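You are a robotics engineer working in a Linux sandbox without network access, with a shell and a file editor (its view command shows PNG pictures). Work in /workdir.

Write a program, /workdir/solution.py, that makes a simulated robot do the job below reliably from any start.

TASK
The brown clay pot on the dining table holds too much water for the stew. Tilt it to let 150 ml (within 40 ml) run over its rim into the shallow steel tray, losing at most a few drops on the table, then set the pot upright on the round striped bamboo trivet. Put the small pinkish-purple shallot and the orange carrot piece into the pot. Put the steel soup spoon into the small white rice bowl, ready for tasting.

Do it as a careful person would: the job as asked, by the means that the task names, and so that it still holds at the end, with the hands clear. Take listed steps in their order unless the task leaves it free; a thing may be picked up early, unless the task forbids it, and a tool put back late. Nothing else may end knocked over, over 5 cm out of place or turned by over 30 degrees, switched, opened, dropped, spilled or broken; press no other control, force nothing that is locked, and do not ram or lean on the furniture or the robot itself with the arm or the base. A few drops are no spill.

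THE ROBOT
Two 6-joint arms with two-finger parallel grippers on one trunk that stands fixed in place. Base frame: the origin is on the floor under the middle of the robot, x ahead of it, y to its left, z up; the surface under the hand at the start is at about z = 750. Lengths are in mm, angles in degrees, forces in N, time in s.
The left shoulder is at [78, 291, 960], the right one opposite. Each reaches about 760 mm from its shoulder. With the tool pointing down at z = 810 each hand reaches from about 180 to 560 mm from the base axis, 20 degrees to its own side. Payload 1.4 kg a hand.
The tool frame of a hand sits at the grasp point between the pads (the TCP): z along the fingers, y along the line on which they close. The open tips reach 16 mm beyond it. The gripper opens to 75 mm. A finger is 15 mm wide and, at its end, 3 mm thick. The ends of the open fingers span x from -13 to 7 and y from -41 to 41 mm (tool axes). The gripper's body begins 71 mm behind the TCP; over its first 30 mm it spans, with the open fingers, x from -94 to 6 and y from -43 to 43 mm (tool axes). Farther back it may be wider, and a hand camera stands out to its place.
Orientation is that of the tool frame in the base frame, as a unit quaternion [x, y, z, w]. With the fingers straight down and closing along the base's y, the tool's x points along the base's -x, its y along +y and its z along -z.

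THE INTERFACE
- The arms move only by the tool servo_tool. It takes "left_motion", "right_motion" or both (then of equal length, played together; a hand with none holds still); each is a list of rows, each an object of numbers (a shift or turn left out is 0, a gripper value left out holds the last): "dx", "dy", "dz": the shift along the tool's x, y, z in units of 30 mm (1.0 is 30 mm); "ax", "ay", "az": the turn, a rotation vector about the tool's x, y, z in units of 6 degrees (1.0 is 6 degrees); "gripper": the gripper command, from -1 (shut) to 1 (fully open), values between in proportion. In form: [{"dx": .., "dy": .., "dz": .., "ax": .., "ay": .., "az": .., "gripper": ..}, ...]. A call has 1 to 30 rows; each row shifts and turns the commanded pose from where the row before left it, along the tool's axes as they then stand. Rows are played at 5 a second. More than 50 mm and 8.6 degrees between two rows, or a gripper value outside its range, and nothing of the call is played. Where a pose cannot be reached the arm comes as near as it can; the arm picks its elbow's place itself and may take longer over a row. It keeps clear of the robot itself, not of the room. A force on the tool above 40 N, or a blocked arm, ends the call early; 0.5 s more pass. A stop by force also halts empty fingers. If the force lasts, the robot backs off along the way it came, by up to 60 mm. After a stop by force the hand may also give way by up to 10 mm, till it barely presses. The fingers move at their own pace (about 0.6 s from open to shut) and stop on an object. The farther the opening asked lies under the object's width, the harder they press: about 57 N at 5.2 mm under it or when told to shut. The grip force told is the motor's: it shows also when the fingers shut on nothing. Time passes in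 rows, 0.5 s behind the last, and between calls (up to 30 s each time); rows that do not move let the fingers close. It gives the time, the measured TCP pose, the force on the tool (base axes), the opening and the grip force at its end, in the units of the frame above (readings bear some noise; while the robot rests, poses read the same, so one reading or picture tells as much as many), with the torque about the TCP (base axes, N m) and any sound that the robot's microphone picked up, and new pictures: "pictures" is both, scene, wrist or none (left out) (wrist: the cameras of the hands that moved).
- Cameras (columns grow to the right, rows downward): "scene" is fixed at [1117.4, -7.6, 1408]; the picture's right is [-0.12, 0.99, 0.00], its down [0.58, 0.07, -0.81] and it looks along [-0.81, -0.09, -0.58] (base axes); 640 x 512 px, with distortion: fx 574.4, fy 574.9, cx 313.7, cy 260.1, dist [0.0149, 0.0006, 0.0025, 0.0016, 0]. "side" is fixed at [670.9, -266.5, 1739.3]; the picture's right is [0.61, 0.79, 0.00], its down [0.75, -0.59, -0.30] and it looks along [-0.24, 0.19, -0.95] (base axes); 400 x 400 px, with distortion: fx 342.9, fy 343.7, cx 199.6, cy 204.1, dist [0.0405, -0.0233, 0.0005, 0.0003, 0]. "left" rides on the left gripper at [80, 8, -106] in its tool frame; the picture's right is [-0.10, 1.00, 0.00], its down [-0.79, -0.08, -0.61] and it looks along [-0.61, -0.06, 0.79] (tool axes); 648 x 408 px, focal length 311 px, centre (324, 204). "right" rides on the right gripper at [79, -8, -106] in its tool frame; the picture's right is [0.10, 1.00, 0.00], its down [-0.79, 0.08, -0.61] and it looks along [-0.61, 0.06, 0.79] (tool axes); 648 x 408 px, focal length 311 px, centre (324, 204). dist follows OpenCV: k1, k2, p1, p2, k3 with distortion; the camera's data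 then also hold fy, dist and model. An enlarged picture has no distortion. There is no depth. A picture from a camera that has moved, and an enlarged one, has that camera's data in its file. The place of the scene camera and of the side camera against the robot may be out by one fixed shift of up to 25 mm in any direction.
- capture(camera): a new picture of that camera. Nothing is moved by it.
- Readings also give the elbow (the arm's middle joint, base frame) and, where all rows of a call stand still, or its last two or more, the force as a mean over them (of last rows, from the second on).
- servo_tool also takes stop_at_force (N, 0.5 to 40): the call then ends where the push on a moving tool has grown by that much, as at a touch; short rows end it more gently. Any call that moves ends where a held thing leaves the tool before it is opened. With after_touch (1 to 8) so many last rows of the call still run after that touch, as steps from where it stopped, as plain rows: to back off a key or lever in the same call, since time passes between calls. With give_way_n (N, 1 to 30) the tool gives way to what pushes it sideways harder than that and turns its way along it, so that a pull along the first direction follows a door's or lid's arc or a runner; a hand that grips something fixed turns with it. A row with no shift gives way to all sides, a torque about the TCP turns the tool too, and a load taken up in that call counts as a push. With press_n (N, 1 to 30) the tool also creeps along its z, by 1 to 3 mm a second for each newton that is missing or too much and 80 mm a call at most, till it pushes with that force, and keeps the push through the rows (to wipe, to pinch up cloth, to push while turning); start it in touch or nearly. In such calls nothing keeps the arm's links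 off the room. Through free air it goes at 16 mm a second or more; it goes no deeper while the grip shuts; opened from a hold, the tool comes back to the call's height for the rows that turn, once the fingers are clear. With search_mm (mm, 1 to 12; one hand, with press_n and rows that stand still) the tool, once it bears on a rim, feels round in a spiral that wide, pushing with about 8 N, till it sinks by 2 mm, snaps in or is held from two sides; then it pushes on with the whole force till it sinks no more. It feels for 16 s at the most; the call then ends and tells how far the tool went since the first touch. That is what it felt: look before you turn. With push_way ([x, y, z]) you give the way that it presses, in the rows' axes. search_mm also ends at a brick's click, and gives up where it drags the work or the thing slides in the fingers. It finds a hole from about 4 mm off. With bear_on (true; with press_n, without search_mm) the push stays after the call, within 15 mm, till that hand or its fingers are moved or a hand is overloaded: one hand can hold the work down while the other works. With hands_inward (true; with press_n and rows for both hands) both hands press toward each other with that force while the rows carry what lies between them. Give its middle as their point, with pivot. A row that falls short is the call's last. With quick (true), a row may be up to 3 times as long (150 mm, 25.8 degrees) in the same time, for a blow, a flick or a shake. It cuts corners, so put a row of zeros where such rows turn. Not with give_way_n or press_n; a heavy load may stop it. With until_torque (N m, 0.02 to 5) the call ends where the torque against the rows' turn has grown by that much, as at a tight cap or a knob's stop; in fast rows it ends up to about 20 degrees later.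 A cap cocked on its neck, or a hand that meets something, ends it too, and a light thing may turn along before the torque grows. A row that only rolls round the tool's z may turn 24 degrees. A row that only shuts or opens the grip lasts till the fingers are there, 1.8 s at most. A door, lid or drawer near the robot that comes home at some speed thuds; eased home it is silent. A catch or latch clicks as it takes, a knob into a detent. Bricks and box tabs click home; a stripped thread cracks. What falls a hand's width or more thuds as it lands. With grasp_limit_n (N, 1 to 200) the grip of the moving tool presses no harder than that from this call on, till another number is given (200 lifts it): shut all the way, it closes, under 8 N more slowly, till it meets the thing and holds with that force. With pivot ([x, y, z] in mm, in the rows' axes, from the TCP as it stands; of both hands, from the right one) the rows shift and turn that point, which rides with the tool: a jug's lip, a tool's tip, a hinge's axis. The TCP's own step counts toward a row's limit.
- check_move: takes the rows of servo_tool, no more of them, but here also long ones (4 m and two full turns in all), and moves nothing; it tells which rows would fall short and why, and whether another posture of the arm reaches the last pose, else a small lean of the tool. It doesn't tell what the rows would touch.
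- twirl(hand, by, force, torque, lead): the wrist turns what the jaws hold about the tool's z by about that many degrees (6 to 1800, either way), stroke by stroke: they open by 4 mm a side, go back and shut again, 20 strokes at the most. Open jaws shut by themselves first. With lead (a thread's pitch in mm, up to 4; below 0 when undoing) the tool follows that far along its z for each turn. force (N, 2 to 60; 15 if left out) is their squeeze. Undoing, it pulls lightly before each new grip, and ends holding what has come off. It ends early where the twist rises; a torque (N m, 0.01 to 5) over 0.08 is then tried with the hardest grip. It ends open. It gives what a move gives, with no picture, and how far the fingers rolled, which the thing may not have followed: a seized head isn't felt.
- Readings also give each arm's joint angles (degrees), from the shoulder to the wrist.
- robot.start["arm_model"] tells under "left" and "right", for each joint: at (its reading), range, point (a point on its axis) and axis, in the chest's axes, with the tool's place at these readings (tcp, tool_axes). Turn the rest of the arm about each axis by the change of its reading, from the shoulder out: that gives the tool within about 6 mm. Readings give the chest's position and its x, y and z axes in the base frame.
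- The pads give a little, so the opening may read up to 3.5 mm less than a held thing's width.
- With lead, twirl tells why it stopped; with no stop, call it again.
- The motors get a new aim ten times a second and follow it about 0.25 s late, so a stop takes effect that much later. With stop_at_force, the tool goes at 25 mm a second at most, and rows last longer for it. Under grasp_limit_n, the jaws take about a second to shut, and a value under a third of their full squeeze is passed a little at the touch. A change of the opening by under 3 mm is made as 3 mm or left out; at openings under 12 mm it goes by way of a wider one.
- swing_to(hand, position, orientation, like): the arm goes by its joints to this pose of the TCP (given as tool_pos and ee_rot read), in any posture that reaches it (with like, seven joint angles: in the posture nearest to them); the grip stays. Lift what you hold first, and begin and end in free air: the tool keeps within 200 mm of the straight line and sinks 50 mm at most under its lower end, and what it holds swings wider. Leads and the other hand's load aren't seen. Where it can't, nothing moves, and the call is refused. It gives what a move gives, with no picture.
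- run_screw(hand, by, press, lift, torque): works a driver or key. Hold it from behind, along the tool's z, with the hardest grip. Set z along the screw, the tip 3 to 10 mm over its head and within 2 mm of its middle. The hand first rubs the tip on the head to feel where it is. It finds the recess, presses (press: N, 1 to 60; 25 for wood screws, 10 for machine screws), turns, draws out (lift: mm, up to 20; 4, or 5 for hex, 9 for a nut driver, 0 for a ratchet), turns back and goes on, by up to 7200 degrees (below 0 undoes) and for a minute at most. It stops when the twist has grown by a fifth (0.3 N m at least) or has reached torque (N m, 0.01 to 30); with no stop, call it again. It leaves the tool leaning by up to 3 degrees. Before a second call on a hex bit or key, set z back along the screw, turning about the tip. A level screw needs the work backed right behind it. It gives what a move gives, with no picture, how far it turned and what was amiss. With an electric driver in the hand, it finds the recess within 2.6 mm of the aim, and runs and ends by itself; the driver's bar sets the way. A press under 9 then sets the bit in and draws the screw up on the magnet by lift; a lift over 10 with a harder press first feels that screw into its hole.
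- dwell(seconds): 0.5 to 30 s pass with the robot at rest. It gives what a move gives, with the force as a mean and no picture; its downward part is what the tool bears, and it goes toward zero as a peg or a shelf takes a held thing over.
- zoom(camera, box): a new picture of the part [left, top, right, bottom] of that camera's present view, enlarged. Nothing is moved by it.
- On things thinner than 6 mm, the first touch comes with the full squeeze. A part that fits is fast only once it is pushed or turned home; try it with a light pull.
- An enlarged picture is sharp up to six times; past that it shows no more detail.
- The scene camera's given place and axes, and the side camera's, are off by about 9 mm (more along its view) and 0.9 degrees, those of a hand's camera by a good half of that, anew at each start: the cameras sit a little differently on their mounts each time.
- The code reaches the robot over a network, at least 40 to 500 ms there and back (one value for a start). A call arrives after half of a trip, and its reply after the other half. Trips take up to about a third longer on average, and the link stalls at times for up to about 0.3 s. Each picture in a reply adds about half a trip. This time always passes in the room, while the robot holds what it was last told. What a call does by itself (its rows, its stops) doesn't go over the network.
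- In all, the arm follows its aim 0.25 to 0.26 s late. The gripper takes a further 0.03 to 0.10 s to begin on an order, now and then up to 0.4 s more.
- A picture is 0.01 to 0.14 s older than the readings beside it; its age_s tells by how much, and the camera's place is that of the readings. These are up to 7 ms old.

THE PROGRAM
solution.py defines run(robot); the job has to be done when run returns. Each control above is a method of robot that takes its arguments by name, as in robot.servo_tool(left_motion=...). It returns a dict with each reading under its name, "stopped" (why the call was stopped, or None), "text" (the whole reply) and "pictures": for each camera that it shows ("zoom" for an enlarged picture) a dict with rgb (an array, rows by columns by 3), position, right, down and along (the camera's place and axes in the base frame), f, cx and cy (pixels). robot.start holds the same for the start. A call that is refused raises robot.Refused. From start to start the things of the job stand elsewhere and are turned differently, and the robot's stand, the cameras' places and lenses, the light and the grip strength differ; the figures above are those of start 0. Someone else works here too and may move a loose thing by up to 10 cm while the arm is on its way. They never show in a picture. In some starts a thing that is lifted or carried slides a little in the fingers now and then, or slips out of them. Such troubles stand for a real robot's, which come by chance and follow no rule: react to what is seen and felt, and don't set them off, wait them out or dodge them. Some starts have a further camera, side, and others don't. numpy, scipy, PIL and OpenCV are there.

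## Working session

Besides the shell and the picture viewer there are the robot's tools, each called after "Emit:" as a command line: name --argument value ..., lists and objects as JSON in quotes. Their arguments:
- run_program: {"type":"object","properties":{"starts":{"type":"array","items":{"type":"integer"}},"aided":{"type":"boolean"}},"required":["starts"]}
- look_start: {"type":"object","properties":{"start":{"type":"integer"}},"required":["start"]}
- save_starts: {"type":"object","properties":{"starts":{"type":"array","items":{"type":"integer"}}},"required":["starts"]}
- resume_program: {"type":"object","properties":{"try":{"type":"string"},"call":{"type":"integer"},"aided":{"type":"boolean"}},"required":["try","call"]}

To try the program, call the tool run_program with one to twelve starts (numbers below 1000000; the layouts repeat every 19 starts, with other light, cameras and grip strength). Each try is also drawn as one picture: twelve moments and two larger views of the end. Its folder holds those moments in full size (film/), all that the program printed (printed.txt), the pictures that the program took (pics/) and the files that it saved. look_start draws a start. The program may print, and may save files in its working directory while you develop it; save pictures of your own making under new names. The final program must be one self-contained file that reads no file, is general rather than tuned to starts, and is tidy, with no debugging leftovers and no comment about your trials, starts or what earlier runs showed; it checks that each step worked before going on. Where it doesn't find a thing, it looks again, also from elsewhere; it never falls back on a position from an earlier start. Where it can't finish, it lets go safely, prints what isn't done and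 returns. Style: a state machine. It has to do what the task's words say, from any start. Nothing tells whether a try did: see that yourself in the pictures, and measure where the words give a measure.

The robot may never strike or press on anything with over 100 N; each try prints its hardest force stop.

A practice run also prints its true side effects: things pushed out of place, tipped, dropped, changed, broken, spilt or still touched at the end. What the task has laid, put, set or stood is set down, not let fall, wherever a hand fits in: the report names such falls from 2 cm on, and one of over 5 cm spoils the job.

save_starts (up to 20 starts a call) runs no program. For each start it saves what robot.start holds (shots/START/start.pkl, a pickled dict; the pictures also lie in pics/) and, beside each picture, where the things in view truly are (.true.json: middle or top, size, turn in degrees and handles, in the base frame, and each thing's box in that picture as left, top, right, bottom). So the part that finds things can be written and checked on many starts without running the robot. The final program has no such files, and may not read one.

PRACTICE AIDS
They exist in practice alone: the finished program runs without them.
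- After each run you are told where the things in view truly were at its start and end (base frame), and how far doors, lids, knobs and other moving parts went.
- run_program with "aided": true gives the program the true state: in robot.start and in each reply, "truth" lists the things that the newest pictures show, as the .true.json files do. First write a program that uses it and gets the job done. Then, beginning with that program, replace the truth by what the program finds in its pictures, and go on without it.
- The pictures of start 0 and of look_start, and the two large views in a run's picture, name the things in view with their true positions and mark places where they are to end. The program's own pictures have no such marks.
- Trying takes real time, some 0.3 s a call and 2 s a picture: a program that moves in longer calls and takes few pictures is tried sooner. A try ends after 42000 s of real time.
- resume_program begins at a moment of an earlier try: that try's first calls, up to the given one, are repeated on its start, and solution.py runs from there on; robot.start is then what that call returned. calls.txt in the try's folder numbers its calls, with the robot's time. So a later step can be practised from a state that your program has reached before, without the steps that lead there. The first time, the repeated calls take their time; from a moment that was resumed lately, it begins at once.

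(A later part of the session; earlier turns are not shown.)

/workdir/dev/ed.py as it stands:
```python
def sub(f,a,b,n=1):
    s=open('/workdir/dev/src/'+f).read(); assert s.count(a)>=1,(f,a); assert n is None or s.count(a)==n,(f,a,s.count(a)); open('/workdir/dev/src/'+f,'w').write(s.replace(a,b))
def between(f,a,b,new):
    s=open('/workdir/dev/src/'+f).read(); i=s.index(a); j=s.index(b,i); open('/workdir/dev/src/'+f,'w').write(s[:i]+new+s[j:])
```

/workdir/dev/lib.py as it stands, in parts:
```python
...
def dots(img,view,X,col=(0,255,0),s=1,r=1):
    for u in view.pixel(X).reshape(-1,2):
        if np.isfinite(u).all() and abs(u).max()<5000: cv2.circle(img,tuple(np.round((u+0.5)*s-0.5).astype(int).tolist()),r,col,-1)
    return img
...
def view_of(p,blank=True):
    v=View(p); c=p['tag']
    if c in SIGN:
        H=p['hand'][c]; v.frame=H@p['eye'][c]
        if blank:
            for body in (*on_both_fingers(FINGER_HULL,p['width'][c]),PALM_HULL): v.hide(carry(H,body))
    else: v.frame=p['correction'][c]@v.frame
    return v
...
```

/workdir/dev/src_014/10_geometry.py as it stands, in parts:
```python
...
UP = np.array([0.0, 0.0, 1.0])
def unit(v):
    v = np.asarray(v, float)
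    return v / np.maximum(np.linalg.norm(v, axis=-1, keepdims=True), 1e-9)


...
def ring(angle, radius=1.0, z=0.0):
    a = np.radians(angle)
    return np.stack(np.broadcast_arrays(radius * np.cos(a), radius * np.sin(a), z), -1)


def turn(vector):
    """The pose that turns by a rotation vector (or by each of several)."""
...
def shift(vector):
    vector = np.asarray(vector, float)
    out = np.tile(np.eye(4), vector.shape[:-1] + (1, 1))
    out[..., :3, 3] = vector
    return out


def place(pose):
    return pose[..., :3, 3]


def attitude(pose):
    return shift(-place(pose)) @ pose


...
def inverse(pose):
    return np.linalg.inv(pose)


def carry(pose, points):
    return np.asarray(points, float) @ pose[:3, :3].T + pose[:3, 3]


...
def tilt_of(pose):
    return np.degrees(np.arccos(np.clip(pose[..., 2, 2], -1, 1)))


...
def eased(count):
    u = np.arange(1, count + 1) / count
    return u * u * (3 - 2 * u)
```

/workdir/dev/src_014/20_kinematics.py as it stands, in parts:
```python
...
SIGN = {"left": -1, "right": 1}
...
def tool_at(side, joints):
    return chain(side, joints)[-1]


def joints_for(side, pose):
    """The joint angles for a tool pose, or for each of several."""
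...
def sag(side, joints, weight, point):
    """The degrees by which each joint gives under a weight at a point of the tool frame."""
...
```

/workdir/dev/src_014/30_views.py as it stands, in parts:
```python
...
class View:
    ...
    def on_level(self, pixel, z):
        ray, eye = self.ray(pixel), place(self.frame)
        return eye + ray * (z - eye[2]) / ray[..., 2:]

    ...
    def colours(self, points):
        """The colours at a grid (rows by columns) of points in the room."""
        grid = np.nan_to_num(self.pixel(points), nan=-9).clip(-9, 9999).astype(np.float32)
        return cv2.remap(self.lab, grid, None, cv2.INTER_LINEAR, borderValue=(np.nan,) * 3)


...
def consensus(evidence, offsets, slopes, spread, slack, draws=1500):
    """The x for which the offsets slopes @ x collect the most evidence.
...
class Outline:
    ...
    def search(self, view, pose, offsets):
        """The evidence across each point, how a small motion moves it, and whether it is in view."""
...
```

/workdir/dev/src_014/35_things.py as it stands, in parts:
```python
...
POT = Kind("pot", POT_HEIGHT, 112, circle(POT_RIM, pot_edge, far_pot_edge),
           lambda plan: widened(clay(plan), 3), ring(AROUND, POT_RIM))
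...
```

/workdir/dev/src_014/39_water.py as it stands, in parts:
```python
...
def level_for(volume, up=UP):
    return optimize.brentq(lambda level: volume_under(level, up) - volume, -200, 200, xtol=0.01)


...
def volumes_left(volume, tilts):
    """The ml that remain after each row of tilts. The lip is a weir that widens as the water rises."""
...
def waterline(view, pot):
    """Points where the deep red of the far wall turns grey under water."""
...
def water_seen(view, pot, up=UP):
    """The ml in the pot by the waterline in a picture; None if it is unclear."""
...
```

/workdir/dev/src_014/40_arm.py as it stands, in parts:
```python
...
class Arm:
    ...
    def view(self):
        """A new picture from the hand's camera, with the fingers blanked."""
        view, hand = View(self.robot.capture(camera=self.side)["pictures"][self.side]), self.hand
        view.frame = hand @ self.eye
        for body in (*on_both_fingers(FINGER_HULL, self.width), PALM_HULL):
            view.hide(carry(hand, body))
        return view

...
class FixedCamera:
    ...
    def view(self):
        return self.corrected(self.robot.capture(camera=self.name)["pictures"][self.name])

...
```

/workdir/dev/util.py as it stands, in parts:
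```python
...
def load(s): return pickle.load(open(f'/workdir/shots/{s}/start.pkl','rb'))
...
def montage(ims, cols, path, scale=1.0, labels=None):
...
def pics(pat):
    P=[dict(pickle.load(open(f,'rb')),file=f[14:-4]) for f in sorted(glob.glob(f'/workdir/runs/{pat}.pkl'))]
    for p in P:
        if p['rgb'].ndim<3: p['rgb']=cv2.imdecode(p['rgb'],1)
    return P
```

View /workdir/view/a.png

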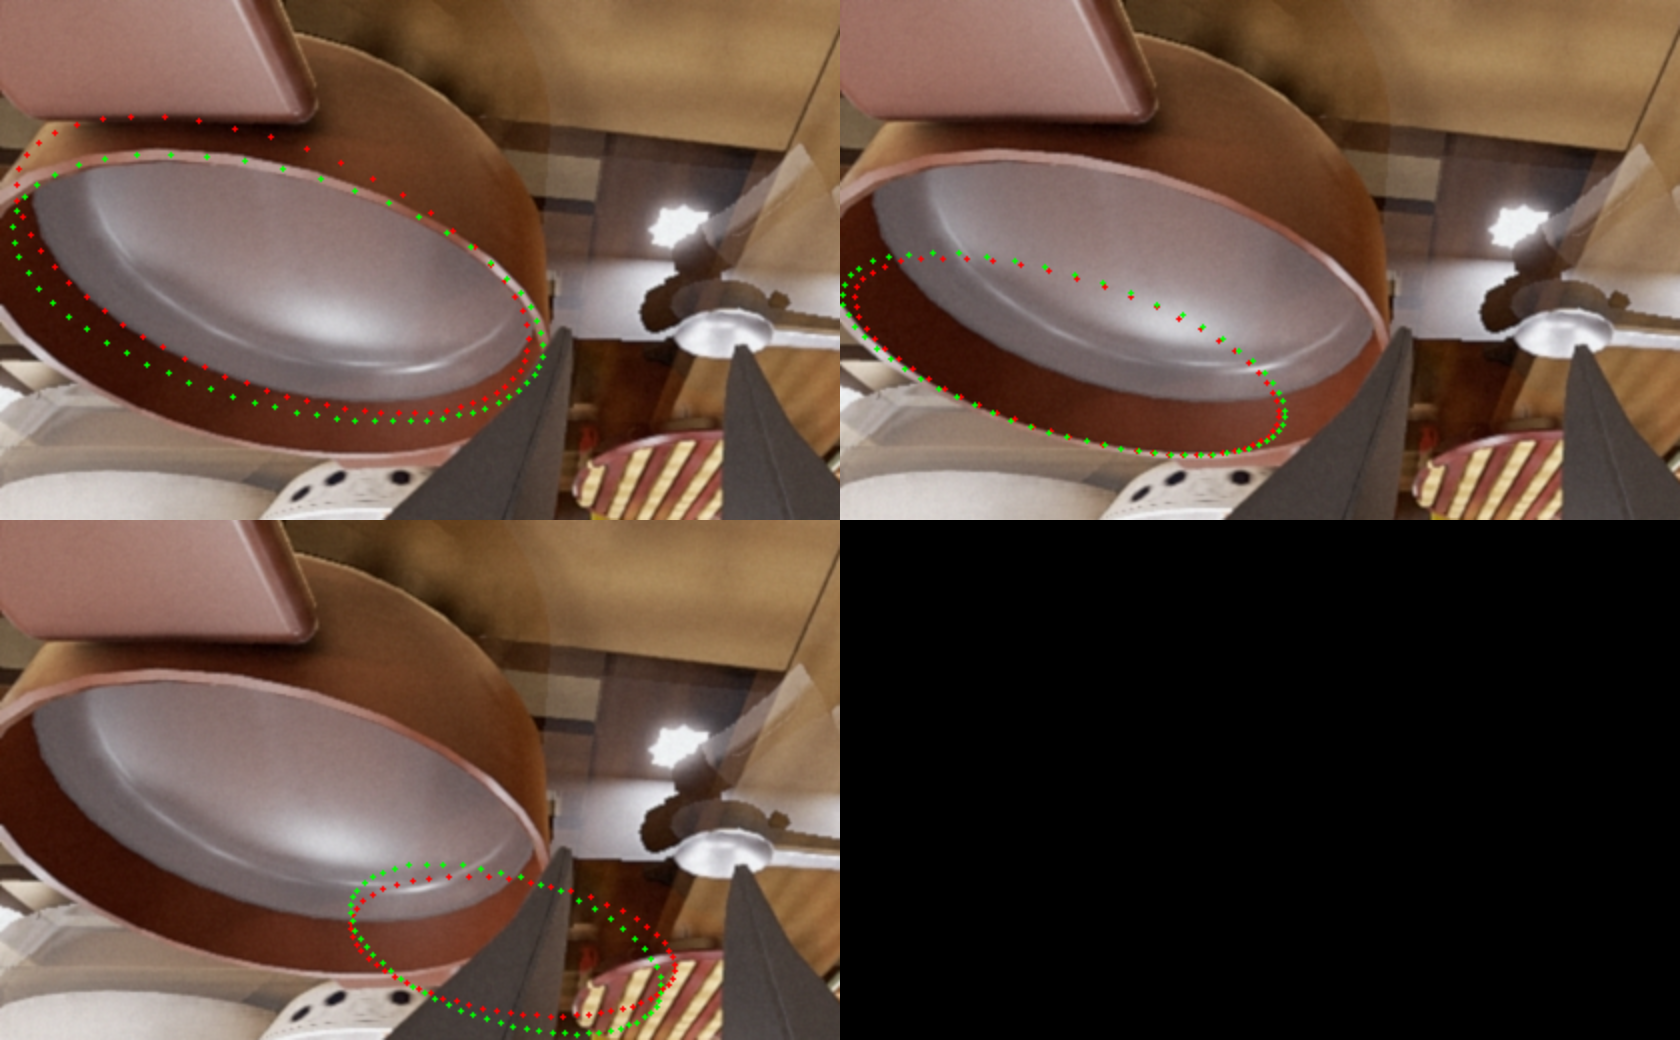

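```bash
cd /workdir/dev; python3 - <<'E'
from ed import *
between('30_views.py','    def search(self, view, pose, offsets):','        confirmed = (met','''    def search(self, view, pose, offsets, least_scale):
        """The evidence across each point, how a small motion moves it, and whether it is in view.

        The search lines are foreshortened as the thing's plane is, but to no less than least_scale.
        """
        points, normals = carry(pose, self.points), carry(attitude(pose), self.normals)
        along, eye = carry(attitude(pose), self.along), place(view.frame) - points
        across = unit(np.cross(eye, along))
        gain = (across * normals).sum(-1, keepdims=True)
        across, gain = across * np.sign(gain), np.maximum(np.abs(gain), 0.2)
        scale = np.maximum(gain, least_scale)
        lines = points[:, None] + offsets[:, None] * (scale * across)[:, None]
        profiles = np.mean([view.colours(lines + d * along[:, None]) for d in (-0.8, 0, 0.8)], 0)
        slopes = np.hstack([across, np.radians(np.cross(points - place(pose), across))]) / scale
        step = (offsets[1] - offsets[0]) * scale / gain
        pixel = np.linalg.norm(eye, axis=-1, keepdims=True) / view.focal[0] / gain
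        evidence = self.evidence(profiles, step, pixel)
        if self.far_evidence is not None:
            far = -(eye * normals).sum(-1) > 0.3 * (eye @ pose[:3, 2])
            evidence[far] = self.far_evidence(profiles[far], step[far], pixel[far])
        return evidence, slopes, np.isfinite(profiles[:, len(offsets) // 2, 0])

    def fit(self, views, pose, spread, reach, least=0.7):
        """Refines a pose; spread is its doubt (x, y, z, then turns about them).

        Returns the pose and the share of the outline in view that the pictures
        confirm, where at least the share given is taken to be in view.
        """
        spread = np.maximum(np.asarray(spread, float), 1e-3)
        for length, slack, least_scale in ((reach, 0.4 + reach / 16, 0.75), (5.0, 0.7, 0.6), (2.0, 0.4, 0.4)):
            offsets = np.arange(-length - 4, length + 4, min(slack / 2, 0.28))
            evidence, slopes, seen = zip(*(self.search(view, pose, offsets, least_scale) for view in views))
            x, met = consensus(np.vstack(evidence), offsets, np.vstack(slopes), spread, slack)
            pose = shift(place(pose) + x[:3]) @ turn(x[3:]) @ attitude(pose)
''')
E
cat > t37.py <<'E'
from lib import *
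import time,sys
for d in sorted(glob.glob('/workdir/runs/01[024]_*')):
    run=d.split('/')[-1]; out=[]
    P=[p for p in pics(run+'/p0*t') if p['held']=='pot']
    t=time.time()
    for p in P[:7]:
        v=view_of(p); H=p['hand'][p['tag']]; pot0=H@P[0]['hold'] if len(out)<5 else H@p['hold']
        pot,s=POT.outline.fit([v],pot0,[6,6,6,4,4,4],14,least=0.4)
        rel=inverse(H)@pot
        out.append(f'{s:.2f} {place(rel)[1]:.0f} {place(rel)[2]:.1f} {np.degrees(rel[1,2]):.1f} {np.degrees(np.arcsin(rel[0,2])):.1f}')
    print(run[4:],' | '.join(out[:5]),f'{(time.time()-t)/max(len(out),1):.2f}s')
E
python3 t37.py
```

```text
start381 0.96 67 -12.1 3.2 -30.5 | 1.00 71 -7.5 2.9 -29.7 | 0.92 72 -6.5 2.4 -29.9 | 0.85 70 -8.7 2.7 -30.0 | 0.83 70 -8.9 2.8 -30.1 0.04s
start382 1.00 66 -18.3 3.2 -35.7 | 1.00 67 -16.1 3.2 -35.3 | 0.94 74 -10.0 2.4 -35.0 | 0.75 73 -10.9 2.5 -35.1 | 0.89 75 -10.1 2.3 -35.1 0.02s
start383 0.96 -70 -12.2 -3.5 -20.1 | 0.92 -71 -10.2 -3.2 -19.8 | 0.84 -69 -12.1 -3.5 -20.3 | 0.82 -69 -12.1 -3.5 -20.3 | 0.82 -69 -12.0 -3.3 -20.2 0.02s
start385 1.00 70 -12.4 3.0 -20.1 | 1.00 69 -12.5 3.2 -20.0 | 1.00 69 -12.4 3.2 -20.0 | 0.98 69 -13.2 3.4 -20.0 | 1.00 69 -12.6 3.2 -19.9 0.02s
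start387 0.90 -70 -16.1 -2.7 -35.7 | 0.90 -70 -15.7 -2.7 -35.6 | 0.90 -69 -17.7 -3.0 -35.9 | 0.85 -68 -18.6 -3.2 -36.0 | 0.85 -68 -18.8 -3.1 -36.1 0.02s
start388 1.00 -70 -11.1 -3.1 -20.4 | 1.00 -70 -11.5 -3.3 -20.4 | 0.96 -69 -12.1 -3.4 -20.3 | 0.94 -69 -12.8 -3.2 -20.4 | 0.98 -69 -12.5 -3.2 -20.4 0.02s
start392 1.00 -70 -9.1 -3.2 -24.5 | 1.00 -70 -8.5 -3.2 -24.5 | 1.00 -69 -9.5 -3.4 -24.7 | 1.00 -69 -9.7 -3.4 -24.7 | 0.88 -70 -6.2 -3.0 -24.8 0.02s
start395 0.92 -71 -18.1 0.0 -20.3 | 0.94 -71 -18.0 0.1 -20.4 | 0.85 -70 -19.3 -0.3 -20.6 | 0.81 -69 -20.0 -0.5 -20.7 | 0.84 -70 -14.7 0.1 -23.7 0.02s
start401 0.90 -70 -12.8 -2.0 -19.6 | 0.94 -71 -11.0 -1.6 -19.3 | 0.81 -70 -13.1 -2.1 -19.8 | 0.73 -69 -13.3 -2.2 -19.9 | 0.73 -70 -12.3 -1.9 -19.6 0.02s
start402 1.00 -70 -14.9 -3.3 -20.5 | 1.00 -71 -13.7 -3.1 -20.4 | 1.00 -69 -15.1 -3.4 -20.6 | 0.92 -68 -16.2 -3.7 -20.8 | 0.94 -69 -15.9 -3.4 -20.7 0.02s
start404 1.00 70 -11.4 3.1 -19.6 | 1.00 69 -12.2 3.5 -19.7 | 0.90 67 -13.7 3.8 -19.9 | 0.78 66 -14.5 3.9 -19.9 | 0.78 66 -14.8 3.9 -19.9 0.02s
start405 1.00 70 -10.6 3.2 -19.7 | 1.00 69 -11.0 3.4 -19.9 | 1.00 69 -10.8 3.3 -19.8 | 1.00 69 -11.0 3.3 -19.8 | 1.00 69 -11.0 3.2 -19.8 0.02s
start406 0.92 74 -11.5 3.3 -34.5 | 0.90 72 -12.3 3.5 -34.6 | 0.92 73 -13.5 3.6 -34.6 | 0.94 73 -13.7 3.6 -34.6 | 0.96 71 -16.1 3.6 -34.9 0.03s
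start413 1.00 70 -11.2 3.0 -25.2 | 0.98 70 -7.1 3.1 -24.4 | 0.87 70 -6.6 2.9 -24.5 | 0.76 70 -7.2 3.0 -24.5 | 0.73 70 -7.3 2.7 -24.7 0.02s
start414 1.00 64 -20.0 3.8 -30.9 | 1.00 70 -15.0 2.9 -29.2 | 1.00 70 -14.5 2.7 -29.2 | 1.00 70 -14.5 2.7 -29.2 | 0.98 70 -14.2 2.7 -29.1 0.02s
start415 0.77 74 -5.6 1.8 -33.9 | 1.00 69 -3.8 2.8 -33.4 | 0.65 67 -5.7 3.1 -33.3 | 0.65 66 -6.8 2.8 -33.4 | 0.67 69 -4.8 2.5 -33.3 0.02s
start418 0.96 -70 -11.4 -3.3 -20.0 | 0.96 -70 -11.1 -3.4 -19.9 | 0.92 -69 -11.9 -3.6 -20.0 | 0.90 -69 -12.3 -3.4 -20.1 | 0.92 -69 -12.7 -3.6 -20.1 0.02s
start419 0.87 71 -8.9 2.8 -19.5 | 0.85 70 -9.4 2.9 -19.6 | 0.60 71 -9.1 2.8 -19.6 | 0.62 68 -12.1 3.3 -20.0 | 0.62 67 -12.6 3.6 -20.1 0.02s
start422 0.98 70 -11.0 3.1 -20.1 | 1.00 70 -10.8 3.2 -20.1 | 1.00 69 -12.2 3.5 -20.4 | 1.00 67 -13.6 3.8 -20.6 | 1.00 68 -13.3 3.6 -20.5 0.02s
start426 1.00 69 -10.4 3.2 -25.4 | 1.00 69 -10.1 3.4 -25.2 | 0.87 69 -10.0 3.3 -25.2 | 0.90 69 -10.6 3.4 -25.3 | 0.92 69 -10.3 3.2 -25.2 0.02s
start427 0.88 -76 -15.2 -2.7 -34.2 | 1.00 -70 -12.1 -2.7 -34.3 | 0.85 -73 -9.0 -2.3 -33.9 | 0.88 -72 -9.8 -2.1 -34.1 | 0.92 -73 -9.4 -2.1 -34.1 0.02s
start428 0.96 72 -12.4 -0.1 -20.4 | 0.94 71 -13.0 0.2 -20.5 | 0.85 70 -14.3 0.5 -20.8 | 0.83 70 -13.4 0.3 -20.6 | 0.83 69 -14.6 0.6 -20.8 0.02s
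start429  0.00s
start430 0.87 -70 -12.9 -3.2 -25.5 | 0.87 -70 -13.2 -3.2 -25.7 | 0.85 -69 -14.3 -3.4 -25.8 | 0.85 -68 -14.5 -3.5 -25.9 | 0.85 -69 -13.9 -3.3 -25.7 0.02s
start431 1.00 71 -10.4 3.0 -20.2 | 1.00 69 -2.8 3.3 -19.7 | 0.44 64 -22.4 -0.5 -11.4 | 0.42 66 -21.2 -2.8 -12.4 | 0.94 69 -2.9 3.0 -19.7 0.02s
start433 0.94 69 -15.2 2.9 -25.8 | 0.90 68 -22.7 1.2 -29.8 | 0.92 69 -22.0 1.3 -29.7 | 0.92 69 -21.0 1.0 -29.7 | 0.92 69 -21.3 1.1 -29.7 0.02s
start435 0.96 69 -15.6 0.1 -20.0 | 0.95 70 -14.6 -0.1 -19.7 | 0.89 69 -15.5 0.1 -19.9 | 0.85 69 -15.5 -0.1 -19.9 | 0.82 69 -15.5 -0.2 -19.8 0.02s
start436 0.85 -70 -15.1 -1.8 -19.0 | 0.87 -69 -15.0 -1.9 -19.1 | 0.79 -70 -14.9 -1.9 -19.0 | 0.77 -70 -14.5 -1.8 -18.8 | 0.81 -71 -13.8 -1.6 -18.7 0.02s
```

```bash
cd /workdir/dev; cat > t38.py <<'E'
from lib import *
import pickle
def hold_fit(p,hold):
    v=view_of(p); v.frame=p['eye'][p['tag']]
    start=hold.copy(); start[1,3]=np.copysign(70,start[1,3])
    return (v,)+POT.outline.fit([v],start,[6,0.6,6,4,4,4],14,least=0.4)
rows=[]
for d in sorted(glob.glob('/workdir/runs/01[024]_*')):
    run=d.split('/')[-1]
    A=[p for p in pics(run+'/p0[2-6]*') if p['held']=='pot']
    hold=None; n=0
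    for i,p in enumerate(A):
        if p['tag'] not in SIGN: continue
        if hold is None: hold=p['hold']
        v,h,s=hold_fit(p,hold)
        if s>0.55: hold=h
        H=p['hand'][p['tag']]; pot=H@hold
        r=dict(run=run,n=n,s=s,hold=hold,H=H,line=waterline(v,hold),file=p['file']); n+=1
        for q in A[i+1:i+3]:
            if q['tag'] in SIGN or '_z' not in q['file']: break
            z=view_of(q); seen,ss=POT.outline.fit([z],pot,[6,6,6,2.5,2.5,2.5],16)
            r[q['tag']]=(seen,ss,q['file'])
        rows.append(r)
        if n>=6: break
pickle.dump(rows,open('rows.pkl','wb'))
E
python3 t38.py; cat > t39.py <<'E'
from lib import *
import pickle
rows=pickle.load(open('rows.pkl','rb'))
def up_from(points,volume,up):
    def res(x):
        u=np.r_[x[:2],np.sqrt(1-x[:2]@x[:2])]
        return points@u/u[2]-level_for(volume,u)
    x=up[:2]
    for sc in (2,0.5): x=optimize.least_squares(res,x,loss='cauchy',f_scale=sc).x
    return np.r_[x,np.sqrt(1-x@x)],(np.abs(res(x))<0.8).sum()
last=None
for r in rows:
    if r['n'] not in (1,3): continue
    pot=r['H']@r['hold']; g=place(inverse(r['hold'])); lip=-unit(g*[1,1,0]); side=np.cross(UP,lip)
    f=lambda u:'%5.1f %4.1f'%(-np.degrees(np.arcsin(u@lip)),np.degrees(np.arcsin(u@side)))
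    o=f"h{r['s']:.2f} z{r['hold'][2,3]:.0f} arm {f(pot[2,:3])}"
    if 'scene' in r: o+=f" sc {f(r['scene'][0][2,:3])} ({r['scene'][1]:.2f})"
    if len(r['line'])>10:
        u,n=up_from(r['line'],490,pot[2,:3]); o+=f" wat {f(u)} ({n}/{len(r['line'])})"
    if r['n']==1: print('\n'+r['run'][9:],o,end=' || ')
    else: print(o,end='')
E
python3 t39.py
```

```text
381 h1.00 z-8 arm   4.1 -1.1 sc   2.5 -2.7 (0.73) wat   3.7 -1.1 (59/60) || h0.85 z-9 arm  18.3 -0.9 sc  15.3 -1.1 (0.61) wat  14.5 -0.3 (57/57)
382 h1.00 z-14 arm   3.1  0.8 sc  -2.7 -1.4 (0.23) wat   2.7 -3.1 (61/61) || h0.76 z-14 arm  17.4  1.5 sc  15.0  1.3 (0.28) wat  14.7  0.5 (55/55)
383 h0.94 z-10 arm   0.3  0.2 sc   0.5 -0.0 (0.62) wat   1.5 -1.8 (60/61) || h0.82 z-12 arm  15.5  0.9 sc  15.5  1.3 (0.51) wat  15.1  0.0 (51/51)
385 h1.00 z-12 arm   0.9  0.3 sc   1.1 -0.7 (0.66) wat   2.2  0.3 (61/61) || h0.98 z-13 arm  15.3 -0.5 sc  15.1 -0.5 (0.50) wat  14.8 -1.0 (53/53)
387 h0.90 z-16 arm   0.2  0.1 sc   0.8 -3.3 (0.66) wat   0.2 -0.8 (58/58) || h0.90 z-18 arm  15.8 -2.0 sc  16.1 -1.3 (0.83) wat  15.2 -3.0 (52/52)
388 h1.00 z-11 arm   0.6  0.2 sc   1.1  0.6 (0.50) wat   1.7 -0.6 (61/61) || h0.94 z-13 arm  15.6  0.5 sc  15.7  0.7 (0.34) wat  15.0 -0.2 (56/56)
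392 h1.00 z-9 arm   0.4 -0.0 sc   1.1  0.9 (0.83) wat   2.5  0.8 (68/69) || h1.00 z-10 arm  16.0  1.6 sc  15.9  1.8 (0.75) wat  15.7  1.4 (64/65)
395 h0.94 z-18 arm   1.0 -0.1 sc   2.1 -0.5 (0.35) wat   2.0 -2.8 (52/52) || h0.83 z-20 arm  15.9  0.7 sc  16.9  1.3 (0.38) wat  16.1  0.5 (47/47)
401 h0.92 z-11 arm  -0.2  0.2 sc  -0.2  0.6 (0.82) wat  -0.2  0.9 (53/53) || h0.73 z-13 arm  15.2  2.3 sc  15.2  2.3 (0.80) wat  14.6  2.4 (49/49)
402 h1.00 z-14 arm   0.3  0.1 sc   0.2 -0.2 (0.65) wat   2.2 -0.9 (61/63) || h0.94 z-16 arm  16.0  0.9 sc  15.9  1.2 (0.53) wat  15.8  0.5 (58/60)
404 h1.00 z-12 arm   0.9  0.3 sc   0.5 -0.7 (0.71) wat   1.2 -0.1 (60/61) || h0.79 z-13 arm  15.3 -1.6 sc  14.5 -1.3 (0.53) wat  14.6 -1.9 (50/52)
405 h1.00 z-11 arm   0.6  0.3 sc  -0.3  0.5 (0.86) wat   0.5  1.9 (61/61) || h1.00 z-11 arm  15.4 -1.2 sc  15.4 -1.9 (0.84) wat  15.4 -1.4 (55/55)
406 h0.90 z-14 arm   3.4  1.4 sc   1.2 -0.2 (0.86) wat   1.4  2.2 (60/60) || h0.96 z-16 arm  18.4  2.1 sc  14.2  1.3 (0.85) wat  14.6  2.0 (49/49)
413 h0.98 z-7 arm   0.6 -0.9 sc   0.8 -1.4 (0.75) wat   0.5 -0.3 (65/67) || h0.76 z-7 arm  16.0 -0.7 sc  15.7 -0.9 (0.66) wat  15.3 -0.6 (52/52)
414 h1.00 z-15 arm   1.9 -0.0 sc   1.3 -2.4 (0.86) wat   1.5 -1.9 (64/64) || h1.00 z-14 arm  17.1  0.5 sc  17.1 -0.2 (0.82) wat  16.8  2.3 (63/63)
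415 h1.00 z-3 arm   3.6 -1.4 sc   2.3 -3.1 (0.28) wat   2.4 -3.9 (62/67) || h0.62 z-3 arm  17.0 -4.2 sc  15.3 -7.0 (0.31) wat  13.7 -3.9 (37/42)
418 h0.96 z-11 arm   0.9  0.1 sc   2.5  0.8 (0.38) wat   3.1 -0.1 (53/53) || h0.90 z-12 arm  15.8  1.3 sc  16.6  1.4 (0.42) wat  16.1  1.6 (48/49)
419 h0.85 z-9 arm   1.3 -0.1 sc   0.9 -0.4 (0.87) wat   1.3  0.8 (51/51) || h0.65 z-10 arm  15.0 -1.7 sc  14.9 -1.8 (0.62) wat  14.4 -1.6 (44/47)
422 h1.00 z-11 arm   1.0 -0.2 sc   0.8 -1.8 (0.88) wat   1.4 -0.3 (60/60) || h1.00 z-13 arm  16.4  0.2 sc  16.0 -0.6 (0.82) wat  15.9 -0.2 (54/54)
426 h1.00 z-10 arm   4.6  0.5 sc   6.6 -1.2 (0.37) wat   7.6 -0.8 (53/56) || h0.92 z-10 arm  15.9 -0.2 sc  18.4 -2.1 (0.39) wat  16.6 -2.0 (55/55)
427 h1.00 z-12 arm   2.3  0.2 sc   5.1  0.7 (0.25) wat   5.0  2.3 (60/60) || h0.88 z-11 arm  17.7  1.0 sc  16.2  0.8 (0.28) wat  17.4  1.4 (50/50)
428 h0.94 z-13 arm   1.0  0.2 sc   0.8 -0.9 (0.78) wat   0.5 -1.1 (52/52) || h0.83 z-14 arm  15.8 -1.2 sc  15.2 -1.4 (0.67) wat  14.9 -0.7 (48/48)
430 h0.87 z-13 arm   3.6 -1.6 sc   1.8  1.4 (0.70) wat   2.2  1.6 (54/54) || h0.85 z-14 arm  19.3 -1.0 sc  15.0  0.3 (0.36) wat  16.1  0.9 (54/54)
431 h1.00 z-2 arm   0.3 -0.5 sc   1.1 -2.0 (0.48) wat   1.1 -1.9 (63/65) || h0.94 z-3 arm  15.0 -2.6 sc  15.1 -3.6 (0.39) wat  14.8 -3.1 (48/48)
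433 h0.90 z-21 arm  -1.0  0.5 sc  -1.3  0.7 (0.72) wat   0.4  1.9 (55/55) || h0.92 z-21 arm  12.2  0.0 sc  12.0 -0.1 (0.84) wat  13.1  1.4 (55/55)
435 h0.96 z-15 arm   0.4  0.2 sc  -0.1 -0.9 (0.84) wat   1.8 -0.4 (62/68) || h0.84 z-16 arm  15.6 -1.1 sc  15.3 -1.5 (0.78) wat  15.2 -0.3 (55/57)
436 h0.87 z-15 arm   1.5  0.1 sc   0.9 -1.3 (0.79) wat   1.1 -1.9 (49/49) || h0.75 z-14 arm  15.7  2.3 sc  15.7  2.6 (0.72) wat  15.6  2.3 (40/40)
```

```bash
cd /workdir/dev; cat > t40.py <<'E'
from lib import *
import pickle,re
exec(open('t39.py').read().split('last=None')[0].split('import pickle')[1])
for r in rows:
    if r['n']!=3: continue
    log=open(f"/workdir/runs/{r['run']}/log.txt").read()
    t0,pk=map(float,re.search(r' tilts (\S+) (\S+)',log).groups()); d=float(re.findall(r'direction (\S+)',log[:log.index(' tilts ')])[-1])
    mv=re.search(r' tilts .*?moved (\w+) \d+ short \[(.*?)\].*?q \[(.*?)\]',log,re.S); q=np.array(mv.group(3).split(),float); sh=np.array(mv.group(2).split(),float)
    a=re.search(r"water after \{'hand': np.float64\((.*?)\), 'scene': np.float64\((.*?)\)",log); left=(float(a.group(1))-11+float(a.group(2)))/2
    pot=r['H']@r['hold']; lip=-unit(place(inverse(r['hold']))*[1,1,0])
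    u,n=up_from(r['line'],490,pot[2,:3]); tw=np.degrees(np.arccos(u[2])); ts=tilt_of(r['scene'][0]); ss=r['scene'][1]
    def pred(dt):
        T=np.r_[t0+(pk-t0)*eased(10),np.full(3,pk),pk+(t0-pk)*eased(8)]+dt
        return volumes_left(484,T)[-1]
    H=tool_at('right',q); P=H@r['hold']; ax=np.cross(UP,ring(d))
    H2=shift(place(P))@turn(14*ax)@shift(-place(P))@H; dq=joints_for('right',H2)-q
    w=(9.3,carry(r['hold'],[0,0,-35.]))
    print(r['run'][9:],f'dir {d:3.0f} t0 {t0:.1f} wat {tw-t0:+.1f} sc {ts-t0:+.1f} ({ss:.2f}) over: raw {pred(0)-left:+3.0f} wat {pred(tw-t0)-left:+3.0f} sc {pred(ts-t0)-left:+3.0f}  q',q.astype(int),'dq',dq.round().astype(int),'sag',sag('right',q,*w)[3:].round(1),sag('right',q+dq,*w)[3:].round(1))
E
python3 t40.py
```

```text
381 dir 110 t0 16.0 wat -1.5 sc -0.7 (0.61) over: raw  -4 wat +24 sc  +8  q [  5  42  84  19  96 -19] dq [ 5 -3  5 -6 14 -4] sag [ 5.   1.2 -1.1] [ 5.8 -1.  -0.4]
382 dir 150 t0 16.2 wat -1.5 sc -1.2 (0.28) over: raw -10 wat +18 sc +11  q [ -7  40  88  22  61 -59] dq [  2  -9  16 -19   6  -2] sag [ 2.2  3.4 -1.6] [ 5.3  2.1 -0.7]
383 dir 290 t0 16.0 wat -0.9 sc -0.5 (0.51) over: raw  +5 wat +21 sc +14  q [ 23  27 105  26  80   7] dq [ -6   0   0   1 -15   0] sag [ 2.7 -1.4  0.7] [2.7 1.2 0.1]
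385 dir 150 t0 15.3 wat -0.4 sc -0.2 (0.50) over: raw  -1 wat  +6 sc  +2  q [ -6  39  86  37  79 -65] dq [  2 -10  18 -20   6   0] sag [ 0.2  1.  -0.5] [ 3.4 -0.   0.1]
387 dir 310 t0 16.0 wat -0.5 sc +0.2 (0.83) over: raw +10 wat +18 sc  +7  q [ 11  35  97  20  65 -20] dq [ -4   5 -10  12 -13   1] sag [ 5.  -0.1  1.4] [3.2 2.1 0.4]
388 dir 210 t0 15.7 wat -0.7 sc -0.0 (0.34) over: raw  +8 wat +21 sc  +8  q [ 12  36  91  33 106  71] dq [ -2 -10  18 -21  -5   0] sag [ 0.8 -1.3  0.6] [ 4.1 -0.4 -0.1]
392 dir 300 t0 16.3 wat -0.6 sc -0.3 (0.75) over: raw  +3 wat +14 sc  +9  q [ 12  36  93  32  71 -13] dq [ -5   4  -8  10 -14  -1] sag [ 3.3 -0.5  0.8] [1.9 2.  0.2]
395 dir 250 t0 16.2 wat -0.1 sc +0.8 (0.38) over: raw -10 wat  -7 sc -24  q [  6  28 105  18  86  30] dq [ -5  -4   7  -9 -14   2] sag [ 3.2 -1.1  0.7] [4.5 1.  0.1]
401 dir 310 t0 15.6 wat -0.8 sc -0.3 (0.80) over: raw  -0 wat +14 sc  +5  q [ 18  18 119  26  68 -17] dq [ -6   5  -8  11 -14  -4] sag [ 3.3 -0.1  0.8] [1.6 2.4 0.2]
402 dir 290 t0 16.4 wat -0.6 sc -0.4 (0.53) over: raw  +7 wat +17 sc +14  q [ 23  27 108  23  79   6] dq [ -6   0   0   1 -15   0] sag [ 2.6 -1.3  0.7] [2.6 1.3 0.1]
404 dir 140 t0 15.6 wat -0.9 sc -1.0 (0.53) over: raw  -3 wat +12 sc +15  q [ -8  37  91  34  82 -58] dq [  3  -9  15 -18   8   0] sag [ 0.3  1.2 -0.5] [ 3.2 -0.2  0.1]
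405 dir  50 t0 15.8 wat -0.3 sc -0.2 (0.84) over: raw  +9 wat +15 sc +13  q [-16  15 122  28 108  20] dq [ 6  5 -8 12 13  4] sag [ 2.9  0.8 -0.8] [ 1.1 -1.6 -0.2]
406 dir  60 t0 15.6 wat -0.9 sc -1.3 (0.85) over: raw +11 wat +26 sc +34  q [ -1  34  98  21 116  18] dq [  4   5 -10  12  13  -1] sag [ 4.9 -0.2 -1.3] [ 3.  -2.4 -0.4]
413 dir 100 t0 16.4 wat -1.1 sc -0.6 (0.66) over: raw  -1 wat +18 sc  +9  q [ -5   6 134   8  95 -19] dq [ 8 -2  3 -3 16 -1] sag [ 4.3  1.4 -1. ] [ 5.  -1.1 -0.3]
414 dir  70 t0 17.4 wat -0.5 sc -0.4 (0.82) over: raw +20 wat +29 sc +27  q [-21  18 119   9 101 -10] dq [ 7  0 -1  0 15 -3] sag [ 4.8  0.9 -1.1] [ 4.7 -1.4 -0.2]
415 dir 150 t0 15.2 wat -1.0 sc +1.7 (0.31) over: raw -15 wat  +3 sc -45  q [ -9  41  85  24  60 -61] dq [  2  -9  17 -20   5  -2] sag [ 2.7  4.  -1.6] [ 5.8  2.7 -0.9]
418 dir 210 t0 16.1 wat +0.0 sc +0.5 (0.42) over: raw +19 wat +19 sc  +9  q [  8  36  91  31 105  67] dq [ -2 -10  17 -20  -6   1] sag [ 1.2 -1.6  0.7] [ 4.5 -0.6  0.1]
419 dir 110 t0 15.6 wat -1.2 sc -0.6 (0.62) over: raw  -3 wat +18 sc  +8  q [  5  48  71  36  98 -20] dq [ 5 -3  6 -6 14 -2] sag [ 3.   1.1 -0.7] [ 3.8 -1.3 -0.1]
422 dir 100 t0 16.4 wat -0.5 sc -0.4 (0.82) over: raw  +5 wat +13 sc +12  q [ -7  29 102  24  99 -20] dq [ 6 -3  4 -6 15 -1] sag [ 2.6  0.7 -0.5] [ 3.4 -1.6  0.2]
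426 dir 180 t0 16.4 wat +0.3 sc +2.1 (0.39) over: raw +34 wat +29 sc  -3  q [ -2  38  86  39  63 -92] dq [  0 -11  20 -23  -1   0] sag [ 0.8  1.9 -0.7] [4.3 1.8 0.1]
427 dir 250 t0 16.7 wat +0.7 sc -0.5 (0.28) over: raw +31 wat +19 sc +39  q [ 26  29 109   6 106  44] dq [ -4  -6  11 -14 -10   3] sag [ 3.9 -2.6  1.4] [ 6.3 -0.9  0.5]
428 dir 100 t0 16.0 wat -1.2 sc -0.8 (0.67) over: raw  +4 wat +24 sc +17  q [  2  11 128  15 103 -12] dq [ 8 -1  1 -1 16  1] sag [ 3.4  0.7 -0.7] [ 3.5 -1.8 -0.1]
430 dir 300 t0 18.3 wat -2.2 sc -3.3 (0.36) over: raw -29 wat +10 sc +30  q [ 12  34  96  28  69 -13] dq [ -5   4  -7   9 -14  -1] sag [ 3.5 -0.3  0.9] [2.2 2.1 0.1]
431 dir 140 t0 16.0 wat -0.9 sc -0.5 (0.39) over: raw  -5 wat +11 sc  +3  q [ -2  42  80  34  80 -52] dq [  4  -9  17 -18  10  -1] sag [ 1.7  1.7 -0.7] [4.5 0.  0. ]
433 dir  70 t0 15.9 wat -2.7 sc -3.9 (0.84) over: raw -10 wat +38 sc +60  q [-22  15 127   3 101  -9] dq [ 7  0  0  0 15 -3] sag [ 5.3  1.1 -1.3] [ 5.2 -1.1 -0.6]
435 dir 130 t0 15.8 wat -0.6 sc -0.5 (0.78) over: raw  +8 wat +20 sc +18  q [-10  35  94  26  85 -51] dq [  4  -7  14 -17  10  -1] sag [ 1.8  1.2 -0.5] [ 4.4 -0.4  0.1]
436 dir 230 t0 16.4 wat -0.6 sc -0.4 (0.72) over: raw -16 wat  -6 sc  -9  q [10 35 93 24 93 54] dq [ -4  -7  14 -17 -10   2] sag [ 2.7 -0.9  0.4] [ 5.3  0.7 -0.2]
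```

```bash
cd /workdir; grep -v -e '   \. ' -e truth runs/014_start433/log.txt | sed -n '/STATE take_spoon/,$p' | cut -c1-140 | head -36; grep -v -e truth runs/014_start433/log.txt | grep -B8 -A22 'STOPPED' | grep -v '^left\|^righ' | cut -c1-150 | head -34; grep -e 'zoomed.* pot' -e 'room scene' runs/014_start427/log.txt | head -5; cd dev; cat > t34.py <<'E'
from lib import *
ims=[]
for p in [q for q in pics('014_start427/p0[0-2]*zscene')]:
    v=view_of(p)
    c=v.on_level(np.array(p['rgb'].shape[1::-1])/2,810)
    if np.linalg.norm(c[:2]-[470,40])>50: continue
    pot,s=POT.outline.fit([v],shift(c),[10,10,15,1.5,1.5,0],16,least=.55)
    W=waterline(v,pot); print(p['file'],place(pot),tilt_of(pot),s,water_seen(v,pot),np.percentile(W[:,2],[10,30,50,70,90]))
    im=p['rgb'].copy(); dots(im,v,carry(pot,W[::2])); dots(im,v,carry(pot,POT.outline.points[::3]),(0,0,255)); ims.append(im)
montage(ims[:2],2,'../view/a.png',scale=1.2)
E
python3 t34.py
```

```text
136.0 #133 STATE take_spoon
136.0 #135 zoomed scene spoon [251.1 -51.8 758.7] -31.39 0.75 0.98
140.2 #136 moved left 15 short [-0.2  0.3 -0.  -0.1 -0.1 -0.2] miss [-0.3  1.1 -1.3] q [-49.   2.  98.  72.  89.   3.]
149.2 #138 moved right 39 short [-0.4 -0.3 -0.   0.3 -0.3 -0.3] miss [ 1.  -0.8  2. ] q [  38.   21.  113.   54.   60. -113.]
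149.2 #139 look spoon [250.5 -57.3 759.1] 0.91 0.77
150.9 #140 moved right 5 short [-0.1  0.  -0.2  0.3 -0.1 -0.1] miss [-0.2 -0.1  0.5] q [  43.   24.  123.   37.   59. -107.]
152.4 #141 moved right 5 short [-0.2  0.   0.2 -0.1 -0.3 -0.4] miss [-0.4 -0.7 -0.5] q [  45.   27.  124.   32.   59. -104.]
154.2 #142 closed 10.00
155.9 #143 moved right 6 short [-0.1 -0.   0.1 -0.4  0.3  0.2] miss [ 1.4 -0.6 -0.9] q [  37.   20.  114.   54.   60. -113.]
155.9 #143 STATE lay_spoon
159.1 #144 moved right 13 short [ 0.   0.4 -0.4  0.2 -0.5  0. ] miss [-1.   1.1 -1.1] q [ 37.  56.  64.  19.  38. -45.]
159.1 #145 look rice bowl [589.4 207.1 814.2] 0.57 0.29
159.1 #147 zoomed scene rice bowl [467.5 194.8 812. ] -0.00 0.73 0.91
160.6 #148 moved right 2 short [ 0.1 -0.8  0.   0.   0.3  0. ] miss [0.8 1.5 7.6] q [ 39.  50.  79.   1.  46. -32.]
160.6 #149 look rice bowl [480.4 178.4 814.6] 0.36 0.33
160.6 #151 zoomed scene rice bowl [467.3 194.8 811.7] 0.00 0.72 0.90
162.0 #152 moved right 2 short [-0.   0.   0.1 -0.7 -0.2  0.3] miss [0.5 1.2 1.2] q [ 42.  45.  89. -10.  56. -22.]
162.0 #153 look rice bowl [473.3 193.8 813.7] 0.32 0.33
162.0 #155 zoomed scene rice bowl [467.4 194.8 811.8] -0.00 0.77 0.93
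163.4 #156 moved right 2 short [ 0.  -0.1  0.2 -0.3 -0.1  0.1] miss [-0.2  0.4  1. ] q [ 45.  42.  95. -17.  66. -14.]
163.4 #157 look rice bowl [458.4 180.4 814.7] 0.33 0.33
163.4 #159 zoomed scene rice bowl [467.5 194.8 812. ] 0.00 0.76 0.93
163.4 #159 TROUBLE the hand's camera does not show the thing where it should be
163.4 #159 STATE recover
164.6 #160 STATE lay_spoon
165.6 #161 moved right 2 short [ 0.  -0.1 -0.3  0.6  0.2 -0.3] miss [ 0.6 -0.4  1. ] q [ 48.  40. 100. -22.  77.  -6.]
165.6 #162 look rice bowl [472.8 196.3 813.7] 0.33 0.30
165.6 #164 zoomed scene rice bowl [467.5 194.8 812. ] -0.00 0.79 0.94
167.0 #165 moved right 2 short [ 0.1  0.  -0.   0.1  0.3  0.2] miss [-0.2  0.1 -0.1] q [ 52.  40. 100. -23.  89.   1.]
167.0 #166 look rice bowl [420.6 215.1 814.6] 0.44 0.33
167.0 #168 zoomed scene rice bowl [467.6 194.8 812.1] 0.00 0.79 0.95
168.3 #169 moved right 2 short [-0.1 -0.  -0.1  0.  -0.2 -0.3] miss [ 0.7 -0.2  0.5] q [ 52.  40. 100. -23.  89.   1.]
168.3 #170 look rice bowl [418.9 214.6 813.9] 0.44 0.34
168.3 #172 zoomed scene rice bowl [467.6 194.8 812.1] 0.00 0.78 0.94
169.7 #173 moved right 2 short [ 0.   0.  -0.  -0.4  0.   0.2] miss [0.5 1.3 1.4] q [ 52.  40. 100. -22.  89.   1.]
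169.7 #174 look rice bowl [420.1 214.1 813.7] 0.44 0.33
20.8 #25 closed 5.10
20.8 #25 STATE lift_pot
23.5 #26    . right [587.3 -56.2 818.2] F [-11.1  -4.2 -10.9] w 5.20 54.40 
23.5 #26 moved right 11 short [-0.   0.6 -1.7  1.8 -0.3 -0.2] miss [-1.5 -0.   2.1] q [ 23.  67.  40.  48.  76. -25.]
23.5 #27 hold [ -6.2  69.8 -14.3] [-2.2  2.8 -0. ] 0.57 5.20
23.5 #28 room scene [-0.9  2.6 -1.1] 1.39 0.76
23.5 #28 align right [-0.1  0.2  1.1] 0.00
23.5 #28 watch [537.2 -18.1 797.6] 1.41 {'scene': 481, 'hand': 535} None
26.0 #29 STOPPED stopped in row 6 (right hand): the held thing left the tool; the commanded pose is now the measured one time_s: 26.0
26.0 #29    . right [601.1 -38.9 886. ] F [-0.1 -1.   0.4] w 0.00 40.50 [stopped in row 6 (right hand): the held thing left the tool; the commanded po
26.8 #30 TROUBLE the right arm was stopped: stopped in row 6 (right hand): the held thing left the tool; the commanded pose is now the measured one
26.8 #30 STATE recover
27.5 #31    . right [613.9 -20.5 937.1] F [9.2 3.1 1.6] w 0.00 40.70 
27.5 #31 TROUBLE the pot has slipped out of the fingers
27.5 #31 STATE recover
27.5 #31 STATE survey
33.3 #32    . right [ 230.5 -519.1 1000. ] F [ 3.4 -3.7  2.1] w 0.00 40.90 
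33.3 #32 moved right 26 short [-0.1  0.1 -0.2 -0.1 -0.  -0. ] miss [ 0.4 -1.   0.1] q [-53.  -1. 101.  67.  88.  -3.]
33.3 #34 zoomed scene tray [ 455.6 -346.4  763. ] 151.82 0.75 0.97
33.3 #36 zoomed scene trivet [241.1 138.4 757.6] -0.00 0.70 0.82
33.3 #38 zoomed scene rice bowl [470.9 193.2 812. ] -0.00 0.86 1.00
33.3 #40 zoomed scene pot [542.  -15.1 809.9] 0.00 0.78 1.00
5.6 #4 zoomed scene pot [485.7  61.  802.8] -0.02 0.59 0.83
5.6 #6 zoomed side pot [481.6  62.7 816.5] -0.01 0.64 1.00
5.6 #15 zoomed scene pot [486.   60.8 809.9] 0.00 0.60 0.81
5.6 #20 zoomed scene pot [485.9  60.9 809.7] 0.00 0.59 0.82
18.9 #23 room scene [11.4 16.  -0.5] 1.35 0.78
014_start427/p004_zscene [485.53  60.93 802.37] 1.3653941800310496 0.8333333333333334 451.5876810159183 [-28.84 -27.87 -27.06 -26.19 -24.64]
014_start427/p015_zscene [486.18  60.95 810.58] 0.36391820280706194 0.8166666666666667 471.50345254487905 [-26.96 -26.34 -25.96 -25.62 -25.05]
014_start427/p020_zscene [485.35  60.76 808.53] 1.4966956717995832 0.8333333333333334 485.2397946955331 [-26.94 -25.87 -25.18 -24.57 -24.03]
014_start427/p023_zscene [485.03  60.67 808.17] 2.1986666790938107 0.8583333333333333 509.73119171379994 [-28.33 -26.43 -24.68 -23.33 -22.42]
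```

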